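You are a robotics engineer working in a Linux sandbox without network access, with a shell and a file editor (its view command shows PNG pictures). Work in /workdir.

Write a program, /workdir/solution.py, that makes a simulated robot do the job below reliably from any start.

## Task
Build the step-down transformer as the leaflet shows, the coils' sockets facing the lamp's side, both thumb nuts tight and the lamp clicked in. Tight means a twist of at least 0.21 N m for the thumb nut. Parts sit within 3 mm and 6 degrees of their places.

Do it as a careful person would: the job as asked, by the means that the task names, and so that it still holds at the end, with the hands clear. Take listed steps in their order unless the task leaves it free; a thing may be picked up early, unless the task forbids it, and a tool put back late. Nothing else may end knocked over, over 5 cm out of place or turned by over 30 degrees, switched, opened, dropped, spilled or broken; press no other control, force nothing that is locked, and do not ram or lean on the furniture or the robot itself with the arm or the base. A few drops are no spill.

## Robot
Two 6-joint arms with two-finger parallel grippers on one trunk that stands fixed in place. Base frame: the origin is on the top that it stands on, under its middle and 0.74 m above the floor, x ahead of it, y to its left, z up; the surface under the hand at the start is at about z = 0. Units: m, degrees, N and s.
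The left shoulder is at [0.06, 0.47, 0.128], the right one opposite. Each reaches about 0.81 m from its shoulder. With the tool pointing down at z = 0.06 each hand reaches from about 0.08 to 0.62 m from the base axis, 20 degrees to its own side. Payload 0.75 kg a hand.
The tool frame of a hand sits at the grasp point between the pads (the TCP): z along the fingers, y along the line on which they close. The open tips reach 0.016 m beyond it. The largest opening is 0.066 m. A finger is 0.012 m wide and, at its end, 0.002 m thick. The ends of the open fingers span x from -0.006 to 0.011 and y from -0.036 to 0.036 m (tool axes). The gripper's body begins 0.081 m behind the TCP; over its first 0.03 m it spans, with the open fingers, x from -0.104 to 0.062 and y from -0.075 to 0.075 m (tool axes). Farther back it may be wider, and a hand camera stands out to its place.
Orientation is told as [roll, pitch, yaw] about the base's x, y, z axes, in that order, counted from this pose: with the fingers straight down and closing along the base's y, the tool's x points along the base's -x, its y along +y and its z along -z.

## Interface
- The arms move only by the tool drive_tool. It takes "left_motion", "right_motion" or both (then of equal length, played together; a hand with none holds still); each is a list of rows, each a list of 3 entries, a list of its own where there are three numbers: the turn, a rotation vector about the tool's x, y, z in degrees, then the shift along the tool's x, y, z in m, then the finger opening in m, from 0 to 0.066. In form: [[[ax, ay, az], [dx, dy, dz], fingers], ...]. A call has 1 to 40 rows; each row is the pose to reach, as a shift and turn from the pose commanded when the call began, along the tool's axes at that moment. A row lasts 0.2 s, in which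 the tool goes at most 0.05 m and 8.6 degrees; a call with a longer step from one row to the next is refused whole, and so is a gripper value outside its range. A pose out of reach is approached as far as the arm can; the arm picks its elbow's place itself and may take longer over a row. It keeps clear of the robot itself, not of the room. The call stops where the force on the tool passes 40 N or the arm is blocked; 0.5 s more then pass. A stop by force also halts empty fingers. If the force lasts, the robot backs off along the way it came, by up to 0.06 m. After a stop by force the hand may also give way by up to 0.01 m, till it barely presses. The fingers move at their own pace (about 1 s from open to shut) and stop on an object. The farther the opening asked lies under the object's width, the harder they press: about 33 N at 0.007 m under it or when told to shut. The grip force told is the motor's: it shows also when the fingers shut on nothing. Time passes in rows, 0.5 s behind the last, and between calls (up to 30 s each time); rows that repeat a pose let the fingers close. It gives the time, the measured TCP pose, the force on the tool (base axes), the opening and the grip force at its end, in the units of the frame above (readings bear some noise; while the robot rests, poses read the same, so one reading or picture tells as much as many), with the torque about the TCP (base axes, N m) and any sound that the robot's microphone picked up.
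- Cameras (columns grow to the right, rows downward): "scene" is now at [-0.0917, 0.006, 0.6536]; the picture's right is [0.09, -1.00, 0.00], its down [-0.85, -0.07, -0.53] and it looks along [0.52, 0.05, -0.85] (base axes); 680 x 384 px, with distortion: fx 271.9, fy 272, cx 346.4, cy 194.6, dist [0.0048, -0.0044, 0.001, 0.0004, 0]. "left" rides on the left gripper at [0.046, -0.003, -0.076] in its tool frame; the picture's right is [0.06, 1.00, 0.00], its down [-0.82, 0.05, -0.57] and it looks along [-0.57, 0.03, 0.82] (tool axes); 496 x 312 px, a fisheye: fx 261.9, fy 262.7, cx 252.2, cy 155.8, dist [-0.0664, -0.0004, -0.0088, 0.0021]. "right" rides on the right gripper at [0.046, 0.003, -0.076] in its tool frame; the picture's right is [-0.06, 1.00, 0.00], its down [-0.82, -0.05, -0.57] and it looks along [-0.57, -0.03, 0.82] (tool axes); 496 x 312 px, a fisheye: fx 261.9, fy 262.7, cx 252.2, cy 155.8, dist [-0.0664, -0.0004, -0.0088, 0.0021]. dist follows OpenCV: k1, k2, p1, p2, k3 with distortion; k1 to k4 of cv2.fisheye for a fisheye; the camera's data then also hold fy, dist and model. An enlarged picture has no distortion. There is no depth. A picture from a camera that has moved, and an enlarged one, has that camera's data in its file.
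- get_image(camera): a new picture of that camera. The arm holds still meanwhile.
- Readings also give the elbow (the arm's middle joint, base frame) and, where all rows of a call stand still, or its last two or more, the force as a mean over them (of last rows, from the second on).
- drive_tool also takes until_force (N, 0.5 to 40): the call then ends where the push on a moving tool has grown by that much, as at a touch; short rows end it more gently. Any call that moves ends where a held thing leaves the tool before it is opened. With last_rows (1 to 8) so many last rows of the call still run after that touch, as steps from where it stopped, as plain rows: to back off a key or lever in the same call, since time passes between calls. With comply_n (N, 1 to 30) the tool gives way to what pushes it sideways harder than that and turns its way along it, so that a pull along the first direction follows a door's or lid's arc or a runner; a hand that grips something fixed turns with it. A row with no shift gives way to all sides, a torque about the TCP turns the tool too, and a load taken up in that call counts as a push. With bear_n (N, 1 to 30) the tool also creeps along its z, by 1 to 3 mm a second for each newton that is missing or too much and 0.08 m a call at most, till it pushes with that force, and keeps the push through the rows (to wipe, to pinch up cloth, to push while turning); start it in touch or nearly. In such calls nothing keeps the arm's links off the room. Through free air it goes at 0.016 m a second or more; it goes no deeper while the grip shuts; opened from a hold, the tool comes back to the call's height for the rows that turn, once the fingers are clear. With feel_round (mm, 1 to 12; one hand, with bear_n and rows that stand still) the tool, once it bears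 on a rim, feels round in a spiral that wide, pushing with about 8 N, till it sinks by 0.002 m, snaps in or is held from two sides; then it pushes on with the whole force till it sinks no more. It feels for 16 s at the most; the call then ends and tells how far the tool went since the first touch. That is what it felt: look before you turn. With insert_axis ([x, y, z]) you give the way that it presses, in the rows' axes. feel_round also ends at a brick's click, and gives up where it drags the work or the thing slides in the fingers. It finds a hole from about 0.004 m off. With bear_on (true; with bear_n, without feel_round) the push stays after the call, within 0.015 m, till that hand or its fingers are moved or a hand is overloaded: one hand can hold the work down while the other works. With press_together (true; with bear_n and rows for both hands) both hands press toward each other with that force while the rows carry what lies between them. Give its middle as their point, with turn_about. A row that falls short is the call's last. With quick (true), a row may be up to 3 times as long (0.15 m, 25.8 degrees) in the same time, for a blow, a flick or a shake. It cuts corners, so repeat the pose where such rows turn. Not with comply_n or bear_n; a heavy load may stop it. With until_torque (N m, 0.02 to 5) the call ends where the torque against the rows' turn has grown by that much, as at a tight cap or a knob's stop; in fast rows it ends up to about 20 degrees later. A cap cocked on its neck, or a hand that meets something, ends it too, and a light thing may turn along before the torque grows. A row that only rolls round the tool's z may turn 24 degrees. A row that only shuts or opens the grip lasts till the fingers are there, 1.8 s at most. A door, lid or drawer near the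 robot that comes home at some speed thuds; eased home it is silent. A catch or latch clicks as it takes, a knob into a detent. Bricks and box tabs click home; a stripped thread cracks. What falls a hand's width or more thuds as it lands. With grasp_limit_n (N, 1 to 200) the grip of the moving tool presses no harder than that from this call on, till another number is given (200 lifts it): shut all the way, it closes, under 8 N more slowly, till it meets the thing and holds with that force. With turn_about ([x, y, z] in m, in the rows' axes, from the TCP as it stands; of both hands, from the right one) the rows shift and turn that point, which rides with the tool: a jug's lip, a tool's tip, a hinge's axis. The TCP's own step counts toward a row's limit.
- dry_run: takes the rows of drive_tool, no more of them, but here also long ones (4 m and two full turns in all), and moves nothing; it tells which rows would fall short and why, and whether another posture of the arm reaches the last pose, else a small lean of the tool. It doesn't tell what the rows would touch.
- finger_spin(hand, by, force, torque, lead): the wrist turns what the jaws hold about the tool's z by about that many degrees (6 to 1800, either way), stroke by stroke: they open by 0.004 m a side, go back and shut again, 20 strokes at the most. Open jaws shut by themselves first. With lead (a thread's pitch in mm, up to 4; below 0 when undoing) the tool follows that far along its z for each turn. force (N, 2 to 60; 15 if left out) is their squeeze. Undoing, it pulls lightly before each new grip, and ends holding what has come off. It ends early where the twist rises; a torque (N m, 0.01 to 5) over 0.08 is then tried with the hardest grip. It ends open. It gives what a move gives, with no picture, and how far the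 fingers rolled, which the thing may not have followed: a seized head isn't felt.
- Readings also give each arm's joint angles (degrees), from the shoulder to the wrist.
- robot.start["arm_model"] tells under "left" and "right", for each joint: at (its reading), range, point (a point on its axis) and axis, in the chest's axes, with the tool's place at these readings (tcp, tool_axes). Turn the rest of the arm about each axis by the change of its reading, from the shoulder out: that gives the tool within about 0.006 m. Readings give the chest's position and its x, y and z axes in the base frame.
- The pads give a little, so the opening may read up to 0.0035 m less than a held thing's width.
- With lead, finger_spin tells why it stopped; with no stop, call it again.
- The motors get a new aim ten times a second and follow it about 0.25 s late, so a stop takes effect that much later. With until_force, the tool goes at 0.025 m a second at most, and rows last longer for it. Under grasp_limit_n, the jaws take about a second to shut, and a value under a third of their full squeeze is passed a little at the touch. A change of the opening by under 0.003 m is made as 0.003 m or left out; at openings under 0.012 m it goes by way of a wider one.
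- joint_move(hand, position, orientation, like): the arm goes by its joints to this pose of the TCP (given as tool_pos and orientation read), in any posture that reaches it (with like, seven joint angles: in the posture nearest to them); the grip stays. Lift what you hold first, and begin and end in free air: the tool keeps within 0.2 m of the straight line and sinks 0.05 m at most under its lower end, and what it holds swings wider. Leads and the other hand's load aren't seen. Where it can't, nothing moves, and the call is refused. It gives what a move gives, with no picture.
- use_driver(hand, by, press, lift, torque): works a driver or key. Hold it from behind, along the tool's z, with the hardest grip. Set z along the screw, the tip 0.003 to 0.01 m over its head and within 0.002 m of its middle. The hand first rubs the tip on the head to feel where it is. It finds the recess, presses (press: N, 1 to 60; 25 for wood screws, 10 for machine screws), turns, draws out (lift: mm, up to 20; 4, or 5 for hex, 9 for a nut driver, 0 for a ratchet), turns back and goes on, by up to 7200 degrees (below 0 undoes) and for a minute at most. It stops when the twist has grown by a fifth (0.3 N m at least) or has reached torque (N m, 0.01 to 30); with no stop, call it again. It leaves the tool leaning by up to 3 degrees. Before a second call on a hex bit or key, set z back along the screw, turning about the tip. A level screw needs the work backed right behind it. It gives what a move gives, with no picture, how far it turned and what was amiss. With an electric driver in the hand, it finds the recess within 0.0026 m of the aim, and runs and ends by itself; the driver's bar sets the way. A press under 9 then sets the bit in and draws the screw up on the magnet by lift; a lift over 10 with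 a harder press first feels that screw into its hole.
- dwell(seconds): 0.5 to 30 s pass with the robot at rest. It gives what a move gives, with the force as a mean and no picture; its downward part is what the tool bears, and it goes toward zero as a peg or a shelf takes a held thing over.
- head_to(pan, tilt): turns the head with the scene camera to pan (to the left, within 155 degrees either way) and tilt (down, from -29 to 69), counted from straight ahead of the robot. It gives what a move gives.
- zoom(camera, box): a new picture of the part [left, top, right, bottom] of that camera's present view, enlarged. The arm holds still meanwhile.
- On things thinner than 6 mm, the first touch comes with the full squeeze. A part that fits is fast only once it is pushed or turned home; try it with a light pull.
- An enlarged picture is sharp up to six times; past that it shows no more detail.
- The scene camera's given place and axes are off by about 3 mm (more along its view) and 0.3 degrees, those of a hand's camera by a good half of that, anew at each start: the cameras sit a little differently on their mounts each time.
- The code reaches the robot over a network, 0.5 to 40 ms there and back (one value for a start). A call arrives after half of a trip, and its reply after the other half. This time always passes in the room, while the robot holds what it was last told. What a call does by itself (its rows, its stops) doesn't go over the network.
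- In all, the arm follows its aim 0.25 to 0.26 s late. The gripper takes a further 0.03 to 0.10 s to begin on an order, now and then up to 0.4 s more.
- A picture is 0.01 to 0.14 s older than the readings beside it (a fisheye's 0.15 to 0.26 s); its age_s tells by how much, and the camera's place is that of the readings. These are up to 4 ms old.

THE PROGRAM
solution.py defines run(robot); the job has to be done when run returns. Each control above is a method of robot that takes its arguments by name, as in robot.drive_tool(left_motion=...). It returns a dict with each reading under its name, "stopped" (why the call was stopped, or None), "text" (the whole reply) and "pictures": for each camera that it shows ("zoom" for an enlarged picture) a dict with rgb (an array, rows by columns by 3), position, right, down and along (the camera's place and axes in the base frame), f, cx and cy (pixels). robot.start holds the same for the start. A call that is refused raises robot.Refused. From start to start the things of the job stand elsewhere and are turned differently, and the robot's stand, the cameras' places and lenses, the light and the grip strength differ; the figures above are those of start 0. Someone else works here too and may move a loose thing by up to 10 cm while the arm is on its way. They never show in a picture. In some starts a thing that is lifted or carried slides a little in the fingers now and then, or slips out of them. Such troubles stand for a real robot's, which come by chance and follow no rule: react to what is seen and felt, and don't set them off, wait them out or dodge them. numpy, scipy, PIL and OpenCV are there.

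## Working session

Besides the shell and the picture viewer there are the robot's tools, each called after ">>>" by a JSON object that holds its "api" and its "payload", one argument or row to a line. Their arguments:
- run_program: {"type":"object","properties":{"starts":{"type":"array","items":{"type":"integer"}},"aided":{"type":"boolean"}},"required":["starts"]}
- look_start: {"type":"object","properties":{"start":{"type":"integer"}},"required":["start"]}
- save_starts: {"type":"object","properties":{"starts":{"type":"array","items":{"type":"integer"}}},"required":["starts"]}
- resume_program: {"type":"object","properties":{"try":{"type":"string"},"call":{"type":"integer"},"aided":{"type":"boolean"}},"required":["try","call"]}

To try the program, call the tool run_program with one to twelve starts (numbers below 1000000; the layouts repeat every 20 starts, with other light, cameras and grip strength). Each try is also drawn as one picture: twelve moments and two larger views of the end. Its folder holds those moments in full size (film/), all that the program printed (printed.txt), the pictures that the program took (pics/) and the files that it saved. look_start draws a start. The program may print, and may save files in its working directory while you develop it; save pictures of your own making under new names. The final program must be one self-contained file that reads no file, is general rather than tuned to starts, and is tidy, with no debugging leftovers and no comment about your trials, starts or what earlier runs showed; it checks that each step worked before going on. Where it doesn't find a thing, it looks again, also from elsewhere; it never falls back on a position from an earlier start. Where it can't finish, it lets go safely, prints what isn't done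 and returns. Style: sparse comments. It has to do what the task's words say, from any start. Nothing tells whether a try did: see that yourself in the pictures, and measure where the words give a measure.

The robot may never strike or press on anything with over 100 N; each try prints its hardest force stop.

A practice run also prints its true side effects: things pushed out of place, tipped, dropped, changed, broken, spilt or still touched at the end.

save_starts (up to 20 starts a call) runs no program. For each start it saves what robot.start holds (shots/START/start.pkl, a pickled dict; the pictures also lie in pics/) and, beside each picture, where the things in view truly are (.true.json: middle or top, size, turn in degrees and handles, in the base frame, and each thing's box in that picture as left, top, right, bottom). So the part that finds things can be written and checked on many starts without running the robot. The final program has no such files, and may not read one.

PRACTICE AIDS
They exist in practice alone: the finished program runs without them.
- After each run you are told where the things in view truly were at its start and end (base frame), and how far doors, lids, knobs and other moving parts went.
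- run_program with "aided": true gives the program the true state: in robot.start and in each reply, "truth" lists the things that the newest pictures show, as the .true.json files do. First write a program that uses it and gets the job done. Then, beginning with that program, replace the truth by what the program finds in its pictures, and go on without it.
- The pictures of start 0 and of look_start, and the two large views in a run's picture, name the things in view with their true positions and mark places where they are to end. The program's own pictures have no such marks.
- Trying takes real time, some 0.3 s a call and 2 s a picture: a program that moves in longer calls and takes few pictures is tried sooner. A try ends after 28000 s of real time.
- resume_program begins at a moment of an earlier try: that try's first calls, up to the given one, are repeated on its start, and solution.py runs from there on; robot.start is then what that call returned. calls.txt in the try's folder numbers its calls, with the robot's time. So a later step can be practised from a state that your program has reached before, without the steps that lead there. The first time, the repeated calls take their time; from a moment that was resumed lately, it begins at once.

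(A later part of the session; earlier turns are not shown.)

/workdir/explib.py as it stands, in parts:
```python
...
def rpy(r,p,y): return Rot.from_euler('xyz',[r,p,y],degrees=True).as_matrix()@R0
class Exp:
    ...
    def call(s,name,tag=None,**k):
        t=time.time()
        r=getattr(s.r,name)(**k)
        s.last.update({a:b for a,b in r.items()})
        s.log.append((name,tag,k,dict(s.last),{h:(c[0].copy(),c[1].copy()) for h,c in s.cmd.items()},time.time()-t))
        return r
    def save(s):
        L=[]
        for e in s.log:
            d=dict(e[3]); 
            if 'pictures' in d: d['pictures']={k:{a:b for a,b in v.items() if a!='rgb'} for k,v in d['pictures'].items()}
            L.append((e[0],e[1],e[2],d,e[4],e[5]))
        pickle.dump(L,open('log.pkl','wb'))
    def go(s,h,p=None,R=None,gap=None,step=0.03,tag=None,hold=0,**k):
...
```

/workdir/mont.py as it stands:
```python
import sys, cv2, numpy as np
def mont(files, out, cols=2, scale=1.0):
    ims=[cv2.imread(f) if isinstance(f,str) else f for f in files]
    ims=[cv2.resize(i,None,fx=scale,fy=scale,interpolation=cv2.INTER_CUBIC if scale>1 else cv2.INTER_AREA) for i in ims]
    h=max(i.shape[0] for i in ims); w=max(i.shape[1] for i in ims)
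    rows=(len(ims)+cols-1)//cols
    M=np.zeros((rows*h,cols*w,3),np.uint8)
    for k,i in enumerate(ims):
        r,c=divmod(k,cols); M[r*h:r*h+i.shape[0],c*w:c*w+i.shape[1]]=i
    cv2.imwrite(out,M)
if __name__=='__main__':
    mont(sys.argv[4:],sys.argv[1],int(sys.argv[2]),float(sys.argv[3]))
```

>>> {"api": "run_program", "payload": {
  "starts": [1],
  "aided": true
}}

```text
start 1: the program ran to its end; ended at 43 s after 54 calls; force stops 0; side effects: none; picture: runs/003_start1/film.png
truly, at the start (base frame, m): horseshoe core middle [0.098, 0.068, 0.038], turned 133.0 degrees; red coil middle [0.296, 0.284, 0.025], turned 140.0 degrees; blue coil middle [0.321, -0.335, 0.025], turned -51.0 degrees; core yoke middle [0.263, -0.107, 0.01], turned -98.0 degrees; clamp bar middle [0.145, 0.25, 0.005], turned 69.0 degrees; thumb nut middle [0.149, -0.101, 0.009], turned -15.0 degrees; thumb nut middle [0.355, -0.19, 0.009], turned 157.0 degrees; plug-in lamp middle [0.429, -0.209, 0.014], turned 128.0 degrees; transformer foot middle [0.295, 0.1, 0.066], turned -90.0 degrees; leaflet middle [0.564, 0.147, 0.133], turned -88.0 degrees; green coil middle [0.37, 0.4, 0.025], turned -82.0 degrees
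truly, at the end (base frame, m): horseshoe core middle [0.098, 0.068, 0.038], turned 133.0 degrees; red coil middle [0.296, 0.284, 0.025], turned 140.0 degrees; blue coil middle [0.321, -0.335, 0.025], turned -51.0 degrees; core yoke middle [0.263, -0.107, 0.01], turned -98.0 degrees; clamp bar middle [0.145, 0.25, 0.005], turned 69.0 degrees; thumb nut middle [0.149, -0.101, 0.009], turned -15.0 degrees; thumb nut middle [0.355, -0.19, 0.009], turned 157.0 degrees; plug-in lamp middle [0.429, -0.209, 0.014], turned 128.0 degrees; transformer foot middle [0.295, 0.1, 0.066], turned -90.0 degrees; green coil middle [0.37, 0.4, 0.025], turned -82.0 degrees; leaflet middle [0.564, 0.147, 0.133], turned -88.0 degrees
, 0.2725]), 'right': array([-0.0559,  0.9984,  0.0098]), 'down': array([0.8197, 0.0402, 0.5713]), 'along': array([ 0.57  ,  0.0401, -0.8206]), 'f': 430.1, 'cx': 258.3, 'cy': 327.4, 'age_s': 0.229}
43  left cmd [290.  80. 200.] err [-4.8  1.1 -0.6] [ 1.3  0.7 -1.4] F [-5.3, 8.5, -3.8] gap 0.066 
taken
1.64 times; it has an f, cx and cy of its own {'position': array([0.2879, 0.0338, 0.2741]), 'right': array([-0.9993, -0.0371,  0.012 ]), 'down': array([-0.0228,  0.8045,  0.5934]), 'along': array([-0.0317,  0.5927, -0.8048]), 'f': 430.1, 'cx': 258.3, 'cy': 327.4, 'age_s': 0.216}
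47  left cmd [290. 120. 200.] err [-0.9 -3.2 -3.2] [ 1.4  0.9 -0.2] F [4.1, -8.3, 2.7] gap 0.066 
taken
1.64 times; it has an f, cx and cy of its own {'position': array([0.2878, 0.1621, 0.2741]), 'right': array([ 0.9984,  0.0545, -0.0161]), 'down': array([ 0.0543, -0.8308,  0.5538]), 'along': array([ 0.0169, -0.5538, -0.8325]), 'f': 430.1, 'cx': 258.3, 'cy': 327.4, 'age_s': 0.208}
51  left cmd [180. 100. 140.] err [0.7 1.  5.4] [ 0.4  0.3 -0.2] F [1.8, -1.7, 2.3] gap 0.066 
taken
1.64 times; it has an f, cx and cy of its own {'position': array([0.1167, 0.0988, 0.2069]), 'right': array([-0.055 ,  0.9985, -0.0074]), 'down': array([0.6438, 0.0411, 0.7641]), 'along': array([ 0.7632,  0.0372, -0.6451]), 'f': 430.1, 'cx': 258.3, 'cy': 327.4, 'age_s': 0.206}
[('drive_tool', 0.84), ('drive_tool', 0.51), ('drive_tool', 0.33), ('drive_tool', 1.61), ('drive_tool', 0.33), ('drive_tool', 0.54), ('drive_tool', 0.35), ('drive_tool', 0.35), ('drive_tool', 0.35), ('drive_tool', 0.34), ('drive_tool', 0.35), ('drive_tool', 0.34), ('drive_tool', 0.51), ('drive_tool', 0.33), ('drive_tool', 0.33), ('drive_tool', 0.32), ('drive_tool', 0.33), ('drive_tool', 0.32), ('drive_tool', 0.31), ('drive_tool', 0.49), ('drive_tool', 0.31), ('drive_tool', 0.31), ('drive_tool', 0.32), ('drive_tool', 0.32), ('drive_tool', 0.35), ('drive_tool', 0.32), ('drive_tool', 0.52), ('drive_tool', 0.35), ('drive_tool', 0.34), ('drive_tool', 0.33), ('drive_tool', 0.34), ('drive_tool', 0.35), ('drive_tool', 0.33), ('drive_tool', 0.51), ('drive_tool', 0.31), ('drive_tool', 0.32), ('drive_tool', 0.33), ('drive_tool', 0.31), ('drive_tool', 0.32), ('get_image', 0.52), ('zoom', 0.44), ('get_image', 0.41), ('drive_tool', 1.22), ('get_image', 0.64), ('zoom', 0.45), ('get_image', 0.42), ('drive_tool', 2.2), ('get_image', 0.83),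 ('zoom', 0.43), ('get_image', 0.41), ('drive_tool', 1.27), ('get_image', 0.71), ('zoom', 0.44), ('get_image', 0.69)]
```

```bash
cd /workdir; ls runs; ls runs/*start1/ runs/*start1/pics; cat runs/*start1/printed.txt | cut -c1-400
```

```text
002_start0
003_start1
runs/003_start1/:
calls.txt
film
film.png
log.pkl
pics
printed.txt
solution.py

runs/003_start1/pics:
000_left.json
000_left.png
000_right.json
000_right.png
000_scene.json
000_scene.png
045_left.json
045_left.png
046_zoom.json
046_zoom.png
047_scene.json
047_scene.png
049_left.json
049_left.png
050_zoom.json
050_zoom.png
051_scene.json
051_scene.png
054_left.json
054_left.png
055_zoom.json
055_zoom.png
056_scene.json
056_scene.png
058_left.json
058_left.png
059_zoom.json
059_zoom.png
060_scene.json
060_scene.png
1  right cmd [ 300. -400.  250.] err [3.1 0.7 4.6] [-0.1  0.5  0.1] F [5.4, 1.8, 3.3] gap 0.066 
t: 1.9
left_tool_pos: [0.3253, 0.1376, 0.2159]
left_orientation: [1.0, 0.8, -0.3]
left_wrist_force: [1.6, -2.6, 1.5]
left_wrist_torque: [0.04, 0.08, 0.0]
left_finger_gap: 0.066
left_finger_force: 0.0
left_joint angles: [51.4, 14.0, 0.0, 73.9, 0.0, 93.5, 51.0]
left_elbow: [0.1411, 0.3682, 0.405]
right_tool_pos: [0.3031, -0.3993, 0.2546]
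right_orientation: [-0.1, 0.5, 0.1]
right_wrist_force: [5.4, 1.8, 3.3]
right_wrist_torque: [0.01, -0.09, -0.07]
right_finger_gap: 0.066
right_finger_force: 0.0
right_joint angles: [16.2, -19.5, 0.0, 105.0, 0.0, 95.1, 16.1]
right_elbow: [0.018, -0.4819, 0.4311]
right joints allow a turn about the tool's z of: [160.0, -190.0]
chest position: [0.0001, -0.0001, 0.128]
chest axes: [[1.0, 0.0, 0.0], [0.0, 1.0, 0.0], [0.0, 0.0, 1.0]]
head pan, tilt: [-1.6, 62.0]
dict_keys(['stopped', 'text', 't', 'left_tool_pos', 'left_orientation', 'left_wrist_force', 'left_wrist_torque', 'left_finger_gap', 'left_finger_force', 'left_joint angles', 'left_elbow', 'right_tool_pos', 'right_orientation', 'right_wrist_force', 'right_wrist_torque', 'right_finger_gap', 'right_finger_force', 'right_joint angles', 'right_elbow', "right joints allow a turn about the tool's z of", 
2  left cmd [250. 100. 220.] err [ 3.  -0.1 -3.1] [ 1.5  0.7 -0.5] F [4.4, -9.2, 3.5] gap 0.066 
3  left cmd [251. 100. 220.] err [ 1.8  0.2 -3.1] [ 1.5  0.7 -0.5] F [4.9, -8.4, 2.5] gap 0.066 
4  left cmd [252. 100. 220.] err [ 0.7  0.3 -3. ] [ 1.5  0.7 -0.5] F [2.1, -4.1, 0.2] gap 0.066 
5  left cmd [253. 100. 220.] err [-0.4  0.4 -3. ] [ 1.5  0.7 -0.5] F [0.3, -1.3, -1.0] gap 0.066 
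6  left cmd [254. 100. 220.] err [-1.3  0.7 -2.8] [ 1.6  0.7 -0.5] F [-1.3, 3.3, -2.9] gap 0.066 
7  left cmd [256. 100. 220.] err [-3.3  0.7 -2.6] [ 1.6  0.7 -0.5] F [-1.5, 3.8, -2.3] gap 0.066 
8  left cmd [258. 100. 220.] err [-4.1  1.  -1.9] [ 1.5  0.7 -0.4] F [-4.5, 6.8, -3.9] gap 0.066 
9  left cmd [257. 100. 220.] err [-2.9  0.6 -0.6] [ 1.4  0.6 -0.4] F [-3.6, 7.1, -3.7] gap 0.066 
10  left cmd [256. 100. 220.] err [-1.8  0.5 -0.4] [ 1.3  0.6 -0.4] F [-3.1, 3.4, -2.9] gap 0.066 
11  left cmd [255. 100. 220.] err [-0.8  0.5 -0.3] [ 1.3  0.6 -0.4] F [-1.8, 3.0, -2.2] gap 0.066 
12  left cmd [254. 100. 220.] err [ 0.3  0.4 -0.3] [ 1.3  0.6 -0.4] F [-0.9, 0.5, -1.6] gap 0.066 
13  left cmd [252. 100. 220.] err [ 2.2  0.4 -0.2] [ 1.3  0.6 -0.4] F [1.7, -3.0, 0.8] gap 0.066 
14  left cmd [250. 100. 220.] err [ 3.1 -0.1 -0.3] [ 1.3  0.6 -0.3] F [3.7, -5.6, 2.7] gap 0.066 
15  left cmd [250. 101. 220.] err [ 2.8 -0.3 -3.1] [ 1.5  0.7 -0.3] F [5.3, -7.6, 2.7] gap 0.066 
16  left cmd [250. 102. 220.] err [ 2.2 -0.7 -3.1] [ 1.6  0.7 -0.3] F [5.3, -8.7, 3.7] gap 0.066 
17  left cmd [250. 103. 220.] err [ 2.  -1.5 -3.2] [ 1.6  0.7 -0.3] F [4.6, -8.9, 3.0] gap 0.066 
18  left cmd [250. 104. 220.] err [ 1.7 -1.7 -3.1] [ 1.6  0.7 -0.3] F [5.2, -8.4, 3.4] gap 0.066 
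19  left cmd [250. 106. 220.] err [ 0.8 -2.1 -2.6] [ 1.5  0.7 -0.3] F [4.8, -8.3, 3.7] gap 0.066 
20  left cmd [250. 108. 220.] err [ 0.1 -2.5 -3.4] [ 1.5  0.7 -0.3] F [4.2, -9.4, 3.2] gap 0.066 
21  left cmd [250. 107. 220.] err [ 0.1 -1.4 -3.5] [ 1.5  0.7 -0.3] F [0.7, -3.1, -0.5] gap 0.066 
22  left cmd [250. 106. 220.] err [ 0.1 -0.4 -3.4] [ 1.5  0.7 -0.3] F [0.9, -3.0, -0.1] gap 0.066 
23  left cmd [250. 105. 220.] err [ 0.   0.9 -3.3] [ 1.6  0.7 -0.3] F [-0.7, 2.1, -3.1] gap 0.066 
24  left cmd [250. 104. 220.] err [-0.1  2.  -3.1] [ 1.6  0.7 -0.3] F [-1.1, 2.9, -3.8] gap 0.066 
25  left cmd [250. 102. 220.] err [ 0.5  3.  -0.2] [ 1.3  0.6 -0.3] F [-3.6, 6.8, -4.0] gap 0.066 
26  left cmd [250. 100. 220.] err [0.8 4.1 1. ] [ 1.2  0.5 -0.3] F [-3.8, 7.6, -4.3] gap 0.066 
27  left cmd [250. 100. 221.] err [0.7 4.2 0.4] [ 1.2  0.5 -0.3] F [-2.9, 7.0, -2.7] gap 0.066 
28  left cmd [250. 100. 222.] err [0.6 3.7 0.9] [ 1.2  0.5 -0.3] F [-3.0, 8.2, -4.4] gap 0.066 
29  left cmd [250. 100. 223.] err [0.6 3.6 0. ] [ 1.2  0.5 -0.3] F [-3.7, 7.6, -4.0] gap 0.066 
30  left cmd [250. 100. 224.] err [1.  3.4 0.4] [ 1.2  0.5 -0.3] F [-4.0, 8.0, -3.5] gap 0.066 
31  left cmd [250. 100. 226.] err [ 0.8  3.6 -0.4] [ 1.3  0.5 -0.3] F [-3.1, 6.6, -4.5] gap 0.066 
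32  left cmd [250. 100. 228.] err [ 0.7  3.6 -1.2] [ 1.3  0.5 -0.3] F [-3.5, 6.4, -5.3] gap 0.066 
33  left cmd [250. 100. 227.] err [0.6 3.1 0.5] [ 1.3  0.5 -0.3] F [-3.3, 7.9, -4.4] gap 0.066 
34  left cmd [250. 100. 226.] err [0.8 2.6 1.6] [ 1.1  0.5 -0.3] F [-1.8, 4.0, -0.1] gap 0.066 
35  left cmd [250. 100. 225.] err [1.2 2.3 2.6] [ 1.   0.4 -0.3] F [-0.6, 3.3, -1.3] gap 0.066 
36  left cmd [250. 100. 224.] err [1.2 2.2 3.6] [ 1.   0.4 -0.3] F [-1.1, 4.4, -1.5] gap 0.066 
37  left cmd [250. 100. 222.] err [2.  0.6 4.8] [ 0.6  0.2 -0.3] F [1.0, -2.1, 3.6] gap 0.066 
38  left cmd [250. 100. 220.] err [1.9 0.5 4.6] [ 0.6  0.2 -0.3] F [1.7, -1.9, 3.6] gap 0.066 
39  left cmd [250. 100. 190.] err [2.2 0.3 6.9] [ 0.5  0.2 -0.2] F [0.7, -1.8, 2.6] gap 0.066 
taken
1.64 times; it has an f, cx and cy of its own {'position': array([0.206 , 0.0978, 0.2725]), 'right': array([-0.0559,  0.9984,  0.0098]), 'down': array([0.8197, 0.0402, 0.5713]), 'along': array([ 0.57  ,  0.0401, -0.8206]), 'f': 430.1, 'cx': 258.3, 'cy': 327.4, 'age_s': 0.229}
43  left cmd [290.  80. 200.] err [-4.8  1.1 -0.6] [ 1.3  0.7 -1.4] F [-5.3, 8.5, -3.8] gap 0.066 
taken
1.64 times; it has an f, cx and cy of its own {'position': array([0.2879, 0.0338, 0.2741]), 'right': array([-0.9993, -0.0371,  0.012 ]), 'down': array([-0.0228,  0.8045,  0.5934]), 'along': array([-0.0317,  0.5927, -0.8048]), 'f': 430.1, 'cx': 258.3, 'cy': 327.4, 'age_s': 0.216}
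47  left cmd [290. 120. 200.] err [-0.9 -3.2 -3.2] [ 1.4  0.9 -0.2] F [4.1, -8.3, 2.7] gap 0.066 
taken
1.64 times; it has an f, cx and cy of its own {'position': array([0.2878, 0.1621, 0.2741]), 'right': array([ 0.9984,  0.0545, -0.0161]), 'down': array([ 0.0543, -0.8308,  0.5538]), 'along': array([ 0.0169, -0.5538, -0.8325]), 'f': 430.1, 'cx': 258.3, 'cy': 327.4, 'age_s': 0.208}
51  left cmd [180. 100. 140.] err [0.7 1.  5.4] [ 0.4  0.3 -0.2] F [1.8, -1.7, 2.3] gap 0.066 
taken
1.64 times; it has an f, cx and cy of its own {'position': array([0.1167, 0.0988, 0.2069]), 'right': array([-0.055 ,  0.9985, -0.0074]), 'down': array([0.6438, 0.0411, 0.7641]), 'along': array([ 0.7632,  0.0372, -0.6451]), 'f': 430.1, 'cx': 258.3, 'cy': 327.4, 'age_s': 0.206}
[('drive_tool', 0.84), ('drive_tool', 0.51), ('drive_tool', 0.33), ('drive_tool', 1.61), ('drive_tool', 0.33), ('drive_tool', 0.54), ('drive_tool', 0.35), ('drive_tool', 0.35), ('drive_tool', 0.35), ('drive_tool', 0.34), ('drive_tool', 0.35), ('drive_tool', 0.34), ('drive_tool', 0.51), ('drive_tool', 0.33), ('drive_tool', 0.33), ('drive_tool', 0.32), ('drive_tool', 0.33), ('drive_tool', 0.32), ('d
```

```bash
cd /workdir; P=runs/003_start1/pics; python3 mont.py tmp/a.png 3 1.0 $P/045_left.png $P/046_zoom.png $P/047_scene.png $P/049_left.png $P/050_zoom.png $P/051_scene.png $P/054_left.png $P/055_zoom.png $P/056_scene.png $P/058_left.png $P/059_zoom.png $P/060_scene.png; head -c 600 runs/003_start1/calls.txt; sed -n 38,60p runs/003_start1/calls.txt | cut -c1-150
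```

```text
1 1.9 s drive_tool
2 3.1 s drive_tool
3 3.9 s drive_tool
4 4.6 s drive_tool
5 5.3 s drive_tool
6 6.1 s drive_tool
7 6.8 s drive_tool
8 7.6 s drive_tool
9 8.3 s drive_tool
10 9.1 s drive_tool
11 9.8 s drive_tool
12 10.6 s drive_tool
13 11.3 s drive_tool
14 12.1 s drive_tool
15 12.8 s drive_tool
16 13.5 s drive_tool
17 14.3 s drive_tool
18 15.0 s drive_tool
19 15.8 s drive_tool
20 16.5 s drive_tool
21 17.3 s drive_tool
22 18.0 s drive_tool
23 18.8 s drive_tool
24 19.5 s drive_tool
25 20.3 s drive_tool
26 21.0 s drive_tool
27 21.8 s drive_tool
28 22.5 s drive_tool
29 23.2 s drive_tool
30 24.0 s d38 30.0 s drive_tool
39 30.7 s drive_tool
40 30.7 s get_image
41 30.8 s zoom
42 30.8 s get_image
43 34.0 s drive_tool
44 34.0 s get_image
45 34.0 s zoom
46 34.1 s get_image
47 39.9 s drive_tool
48 39.9 s get_image
49 39.9 s zoom
50 40.0 s get_image
51 43.1 s drive_tool
52 43.2 s get_image
53 43.2 s zoom
54 43.3 s get_image
```

View /workdir/tmp/a.png

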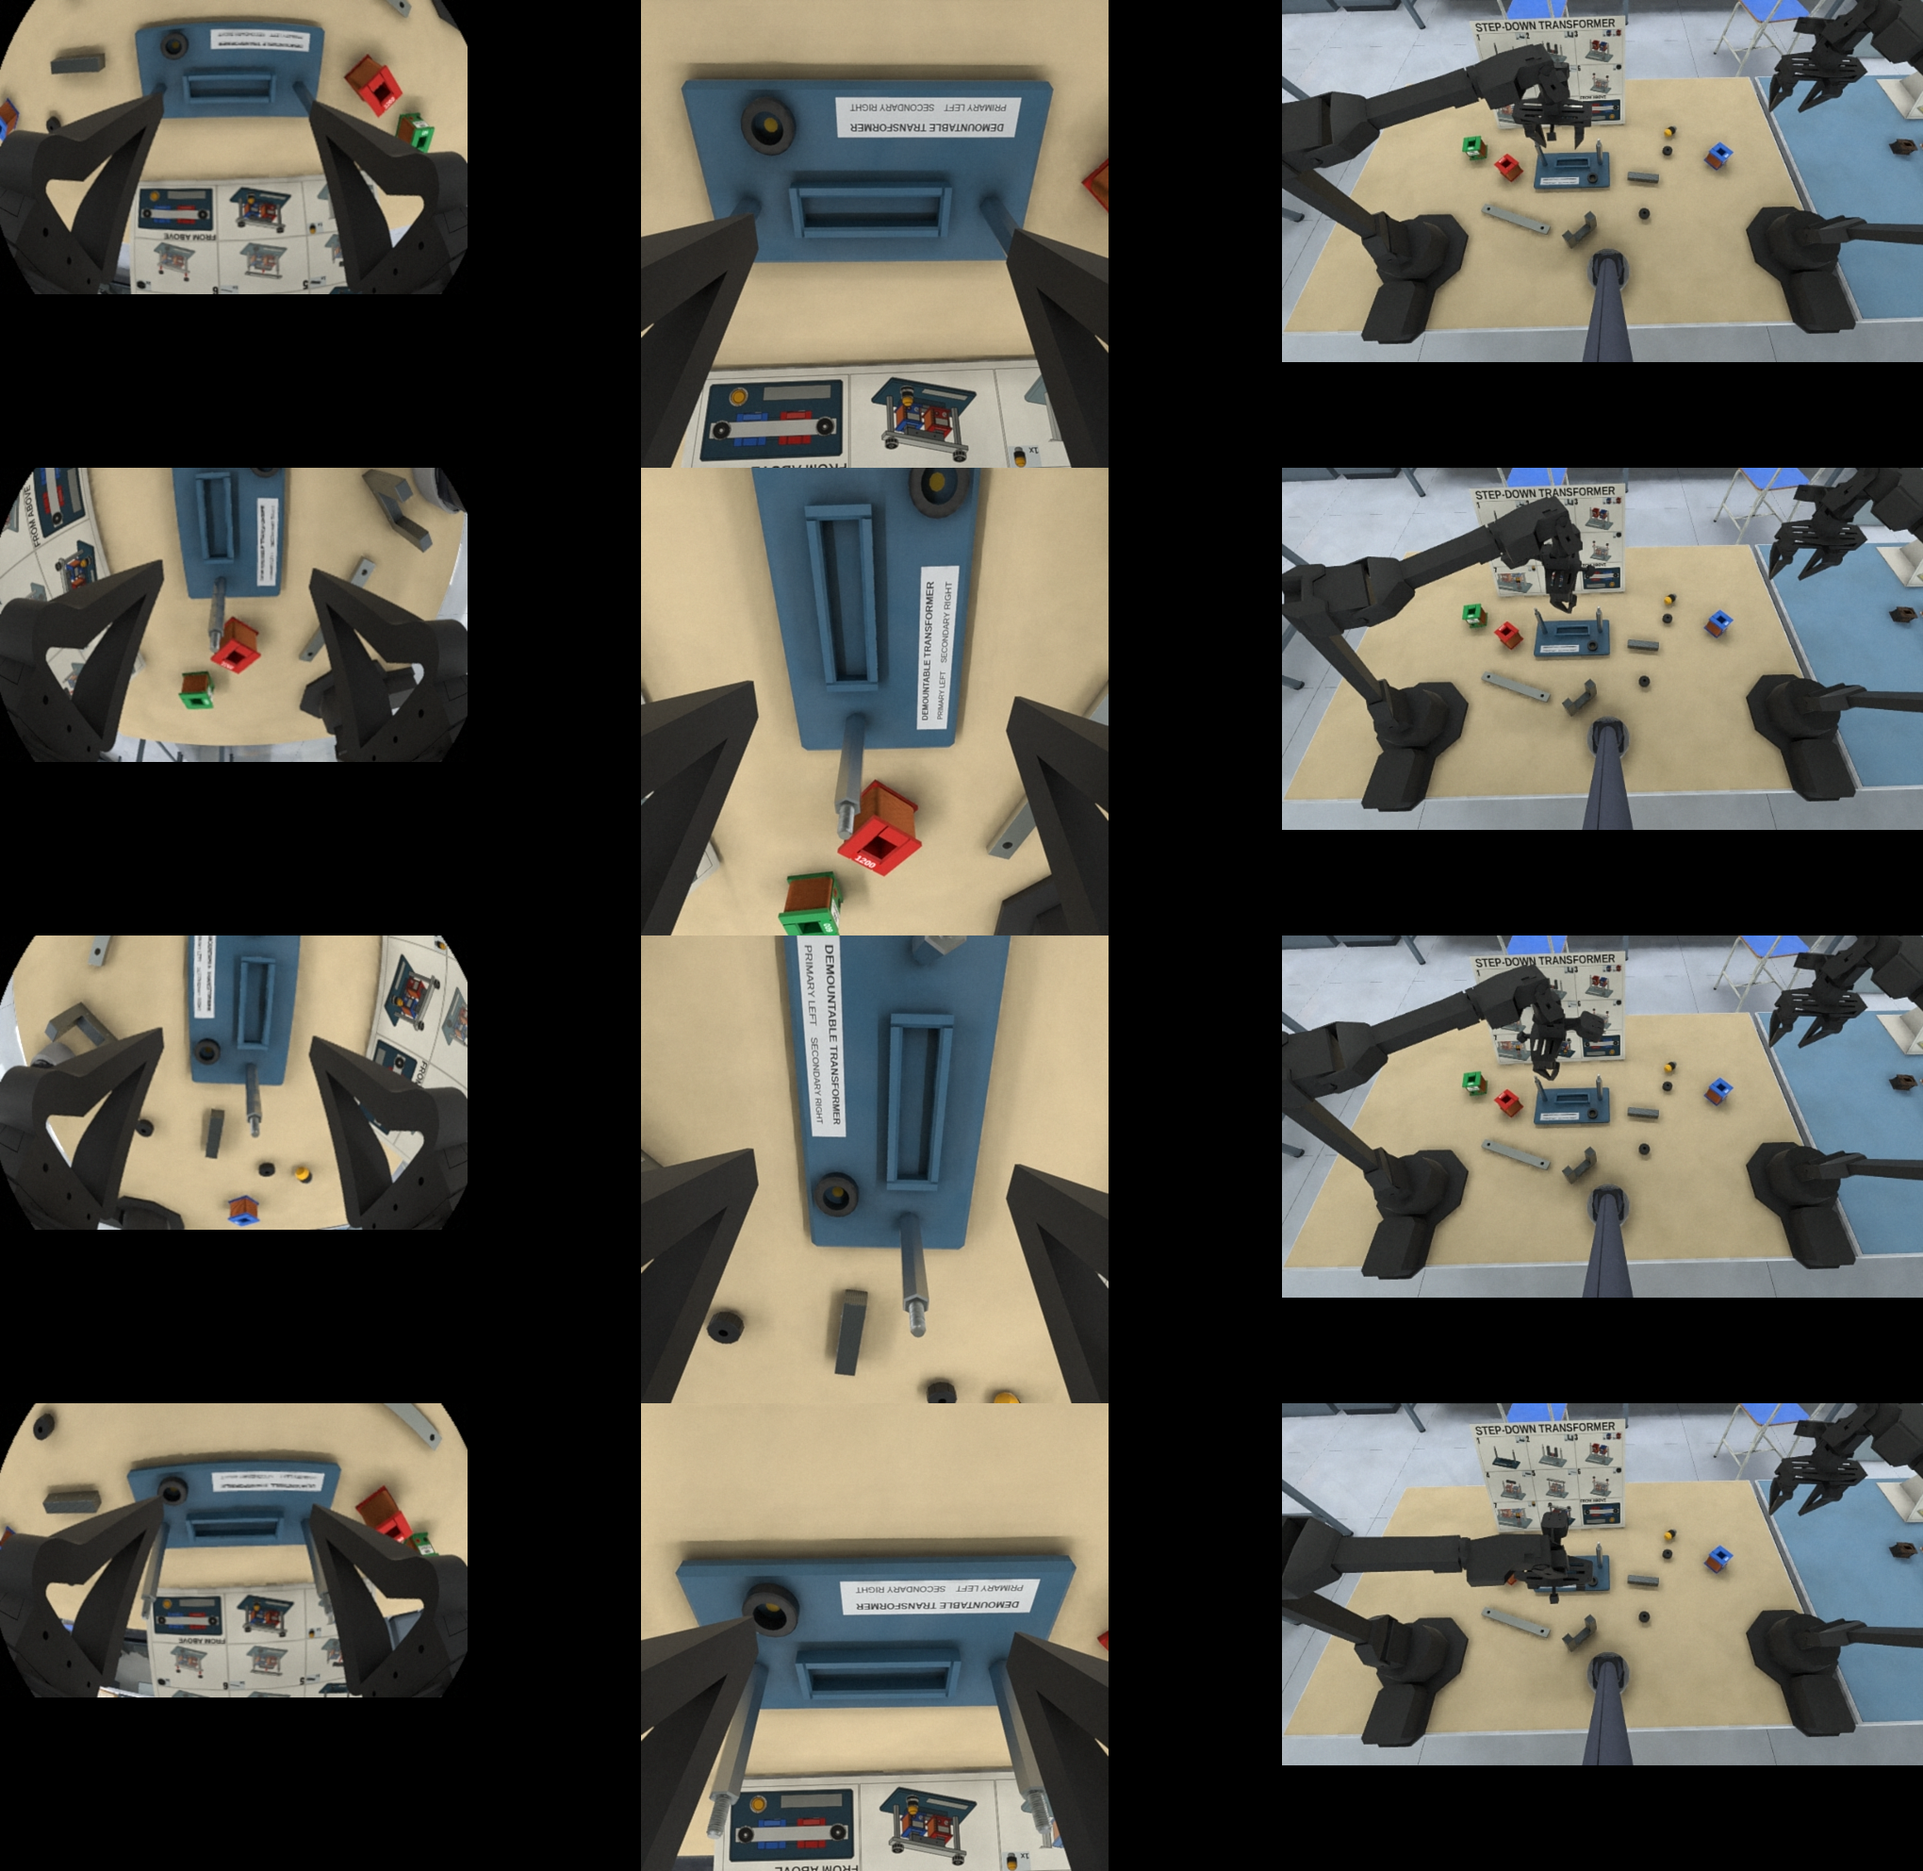

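```bash
cd /workdir
cat >> explib.py <<'EOF'
    def shot(s,name,tag=None,**k):
        r=s.call(name,tag=tag,**k)
        pic=list(r['pictures'].values())[0]
        s.pics=getattr(s,'pics',[]); s.pics.append(dict(tag=tag,cam=k['camera'],pic=pic,st={a:b for a,b in s.last.items() if a not in('pictures','text')}))
        return pic
    def savepics(s):
        pickle.dump(s.pics,open('pics.pkl','wb'))
    def zoom_on(s,cam,pic,P,rad,tag=None):
        v=np.array(P)-pic['position']; c=np.array([v@pic['right'],v@pic['down'],v@pic['along']])
        if pic.get('model')=='fisheye':
            rr=np.hypot(c[0],c[1]); th=np.arctan2(rr,c[2]); k=pic['dist']; td=th*(1+k[0]*th**2+k[1]*th**4+k[2]*th**6+k[3]*th**8)
            u=np.array([pic['cx'],pic['cy']])+pic['f']*td*c[:2]/max(rr,1e-9); w=pic['f']*rad/np.linalg.norm(c)
        else:
            u=np.array([pic['cx'],pic['cy']])+pic['f']*c[:2]/c[2]; w=pic['f']*rad/c[2]
        H,W=pic['rgb'].shape[:2]
        return s.shot('zoom',tag=tag,camera=cam,box=[float(max(0,u[0]-w)),float(max(0,u[1]-w)),float(min(W,u[0]+w)),float(min(H,u[1]+w))])
EOF
cat > e2.py <<'EOF'
def run(robot):
    e=Exp(robot)
    T={}
    for t in robot.start['truth']: T.setdefault(t['name'],[]).append(t)
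    e.cmd={h:(e.cmd[h][0],rpy(0,0,0)) for h in e.cmd}
    e.go('right',[0.25,-0.47,0.28]); e.go('left',[0.25,0.47,0.28])
    sc=e.shot('get_image',camera='scene',tag='scene')
    for n,ts in T.items():
        for t in ts:
            if n!='leaflet': e.zoom_on('scene',sc,t['centre'],max(0.04,0.45*max(t['size'])),tag='s '+n)
    F=np.array(T['transformer foot'][0]['centre'])
    for d in ([0.02,0.085,0.05],[0.02,-0.085,0.05],[-0.04,-0.06,-0.05],[0.02,0,-0.05]): e.zoom_on('scene',sc,F+d,0.04,tag='s footpart')
    def view(h,P,o,dist,rad,tag):
        R=rpy(*o); cam=np.array([0.046,0,-0.076]); d=np.array([-0.40,0,0.917])
        p=np.array(P)-R@(cam+dist*d)
        e.go(h,[*e.cmd[h][0][:2],0.2]); e.go(h,[*p[:2],0.2],R); e.go(h,p,R)
        pic=e.shot('get_image',camera=h,tag='full '+tag)
        e.zoom_on(h,pic,P,rad,tag=tag)
    c=T['red coil'][0]['centre']
    for o in ((0,-25,-130),(0,-25,-40),(0,-20,50),(0,20,0)): view('left',c,o,0.17,0.055,'coil')
    c=T['clamp bar'][0]['centre']
    view('left',c,(0,15,-20),0.25,0.13,'bar')
    c=T['horseshoe core'][0]['centre']
    view('left',c,(0,0,-120),0.22,0.08,'core')
    view('left',F+[0.02,0,-0.05],(0,15,0),0.26,0.13,'foot')
    view('left',F+[0.02,-0.085,0.05],(0,-20,-60),0.16,0.035,'stud')
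    view('left',F+[-0.04,-0.06,-0.05],(0,15,-30),0.26,0.04,'socket')
    e.go('left',[*e.cmd['left'][0][:2],0.25])
    for o in ((0,0,0),(0,0,90),(0,0,-90),(0,-50,-90),(0,-50,0),(50,0,0)):
        e.go('left',[0.22,0.15,0.26],rpy(*o))
        e.zoom_on('scene',sc,np.array([0.22,0.15,0.26])-0.07*rpy(*o)[:,2],0.12,tag='gripper')
    e.go('left',[0.25,0.47,0.28],rpy(0,0,0))
    c=T['plug-in lamp'][0]['centre']
    for o in ((0,-25,38),(0,-25,0),(0,15,38)): view('right',c,o,0.17,0.04,'lamp')
    c=T['thumb nut'][0]['centre']
    for o in ((0,-35,60),(0,20,60)): view('right',c,o,0.17,0.035,'nut')
    c=T['core yoke'][0]['centre']
    view('right',c,(0,-10,60),0.2,0.07,'yoke')
    e.save(); e.savepics()
EOF
cat explib.py e2.py > solution.py
```

```text
(no output)
```

>>> {"api": "run_program", "payload": {
  "starts": [1],
  "aided": true
}}

```text
start 1: the program ran to its end; ended at 107 s after 106 calls; force stops 0; side effects: none; picture: runs/004_start1/film.png
truly, at the start (base frame, m): horseshoe core middle [0.098, 0.068, 0.038], turned 133.0 degrees; red coil middle [0.296, 0.284, 0.025], turned 140.0 degrees; blue coil middle [0.321, -0.335, 0.025], turned -51.0 degrees; core yoke middle [0.263, -0.107, 0.01], turned -98.0 degrees; clamp bar middle [0.145, 0.25, 0.005], turned 69.0 degrees; thumb nut middle [0.149, -0.101, 0.009], turned -15.0 degrees; thumb nut middle [0.355, -0.19, 0.009], turned 157.0 degrees; plug-in lamp middle [0.429, -0.209, 0.014], turned 128.0 degrees; transformer foot middle [0.295, 0.1, 0.066], turned -90.0 degrees; leaflet middle [0.564, 0.147, 0.133], turned -88.0 degrees; green coil middle [0.37, 0.4, 0.025], turned -82.0 degrees
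truly, at the end (base frame, m): horseshoe core middle [0.098, 0.068, 0.038], turned 133.0 degrees; red coil middle [0.296, 0.284, 0.025], turned 140.0 degrees; blue coil middle [0.321, -0.335, 0.025], turned -51.0 degrees; core yoke middle [0.263, -0.107, 0.01], turned -98.0 degrees; clamp bar middle [0.145, 0.25, 0.005], turned 69.0 degrees; thumb nut middle [0.149, -0.101, 0.009], turned -15.0 degrees; thumb nut middle [0.355, -0.19, 0.009], turned 157.0 degrees; plug-in lamp middle [0.429, -0.209, 0.014], turned 128.0 degrees; green coil middle [0.37, 0.4, 0.025], turned -82.0 degrees; transformer foot middle [0.295, 0.1, 0.066], turned -90.0 degrees; leaflet middle [0.564, 0.147, 0.133], turned -88.0 degrees
.5] gap 0.066 
66  left cmd [220. 150. 260.] err [ 2.2 -0.5  1.6] [ 1.3  0.6 -0.5] F [0.8, -0.9, 0.4] gap 0.066 
68  left cmd [220. 150. 260.] err [ 1.2 -0.8  1.3] [1.1 0.8 0.3] F [2.4, -5.7, 2.7] gap 0.066 
70  left cmd [220. 150. 260.] err [-0.2 -0.4  1.6] [ 1.4  0.4 -0.7] F [3.6, -4.2, 2.2] gap 0.066 
72  left cmd [220. 150. 260.] err [0.2 4.6 0.5] [ 1.4  0.4 -0.6] F [0.6, 6.8, -2.9] gap 0.066 
74  left cmd [220. 150. 260.] err [-1.4  1.5  2. ] [-12.2 -12.7  -6.9] F [-3.5, 9.5, -4.0] gap 0.066 
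76  left cmd [250. 470. 280.] err [ 36.4  -5.3 -55. ] [-12.7 -12.4  -6. ] F [0.9, -0.6, 1.1] gap 0.066 
77  right cmd [ 250. -470.  200.] err [0.9 0.1 6.3] [-0.   0.5  0.3] F [4.0, 1.9, 2.8] gap 0.066 
78  right cmd [ 386.7 -242.1  200. ] err [-3.1 -2.9 -1.5] [-1.   1.5 -0.2] F [-5.4, -3.6, -2.4] gap 0.066 
79  right cmd [ 386.7 -242.1   77.1] err [-0.3 -0.3  6.4] [-0.2  0.6 -0.2] F [1.0, -0.1, 3.3] gap 0.066 
82  right cmd [ 386.7 -242.1  200. ] err [ -0.3   0.4 -10.7] [-1.1  1.9  0.5] F [-0.8, 0.1, -3.8] gap 0.066 
83  right cmd [ 375.3 -209.   200. ] err [-1.6 -2.3 -1.7] [-0.6  1.1  0.4] F [-4.8, -5.7, -3.4] gap 0.066 
84  right cmd [ 375.3 -209.    77.1] err [-1.1 -1.1  5.2] [-0.2  0.5  0. ] F [1.4, 0.4, 2.9] gap 0.066 
87  right cmd [ 375.3 -209.   200. ] err [-2.  -2.1 -8.6] [-1.5  1.7  0.2] F [-0.4, -0.9, -3.4] gap 0.066 
88  right cmd [ 428.5 -209.4  200. ] err [-0.7  2.7 -0.7] [-1.   0.8  0.1] F [-10.3, -6.8, -3.8] gap 0.066 
89  right cmd [ 428.5 -209.4   96.9] err [-0.5  2.9  1.8] [-0.5  0.3  0.4] F [1.3, 0.4, 1.4] gap 0.066 
92  right cmd [ 428.5 -209.4  200. ] err [-0.7  2.9 -8.3] [-1.4  1.6  0. ] F [-3.6, -3.3, -4.0] gap 0.066 
93  right cmd [ 117.1 -156.3  200. ] err [-0.2  0.7  3.7] [-1.1  0.3 -0.1] F [0.8, 5.0, 2.5] gap 0.066 
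94  right cmd [ 117.1 -156.3   61.8] err [-1.  -2.1  6.6] [-0.2  0.1  0.1] F [-0.4, 1.9, 3.1] gap 0.066 
97  right cmd [ 117.1 -156.3  200. ] err [-0.5 -4.5 -6.1] [-1.8  0.1  0.1] F [-0.4, -0.1, -3.8] gap 0.066 
98  right cmd [152.3 -95.2 200. ] err [-0.7 -2.9 -0.8] [-0.9 -0.   0.4] F [-2.1, -8.7, -3.3] gap 0.066 
99  right cmd [152.3 -95.2  91.6] err [-1.3 -1.6  4. ] [-0.4 -0.   0.4] F [-0.6, 1.3, 2.4] gap 0.066 
102  right cmd [152.3 -95.2 200. ] err [-0.2  0.5 -9.1] [-2.2  0.5  0.6] F [-0.7, -0.2, -3.4] gap 0.066 
103  right cmd [ 236.9 -152.1  200. ] err [-1.7  0.5 -0.9] [-1.3  0.7  0.1] F [3.2, 5.9, 2.1] gap 0.066 
104  right cmd [ 236.9 -152.1  109.9] err [-1.7  0.1  6.8] [-0.3  0.2  0.3] F [1.2, 0.6, 2.8] gap 0.066
```

```bash
cd /workdir; python3 - <<'EOF'
import pickle, cv2
from mont import mont
P=pickle.load(open('runs/004_start1/pics.pkl','rb'))
print([(i,p['tag']) for i,p in enumerate(P)])
im=lambda p:p['pic']['rgb'][:,:,::-1].copy()
mont([im(p) for p in P if p['cam']!='scene' and not p['tag'].startswith('full')],'tmp/a.png',4,1.0)
mont([im(p) for p in P if p['tag']=='gripper'],'tmp/b.png',3,0.9)
EOF
```

```text
[(0, 'scene'), (1, 's horseshoe core'), (2, 's red coil'), (3, 's blue coil'), (4, 's core yoke'), (5, 's clamp bar'), (6, 's thumb nut'), (7, 's thumb nut'), (8, 's plug-in lamp'), (9, 's transformer foot'), (10, 's green coil'), (11, 's footpart'), (12, 's footpart'), (13, 's footpart'), (14, 's footpart'), (15, 'full coil'), (16, 'coil'), (17, 'full coil'), (18, 'coil'), (19, 'full coil'), (20, 'coil'), (21, 'full coil'), (22, 'coil'), (23, 'full bar'), (24, 'bar'), (25, 'full core'), (26, 'core'), (27, 'full foot'), (28, 'foot'), (29, 'full stud'), (30, 'stud'), (31, 'full socket'), (32, 'socket'), (33, 'gripper'), (34, 'gripper'), (35, 'gripper'),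 (36, 'gripper'), (37, 'gripper'), (38, 'gripper'), (39, 'full lamp'), (40, 'lamp'), (41, 'full lamp'), (42, 'lamp'), (43, 'full lamp'), (44, 'lamp'), (45, 'full nut'), (46, 'nut'), (47, 'full nut'), (48, 'nut'), (49, 'full yoke'), (50, 'yoke')]
```

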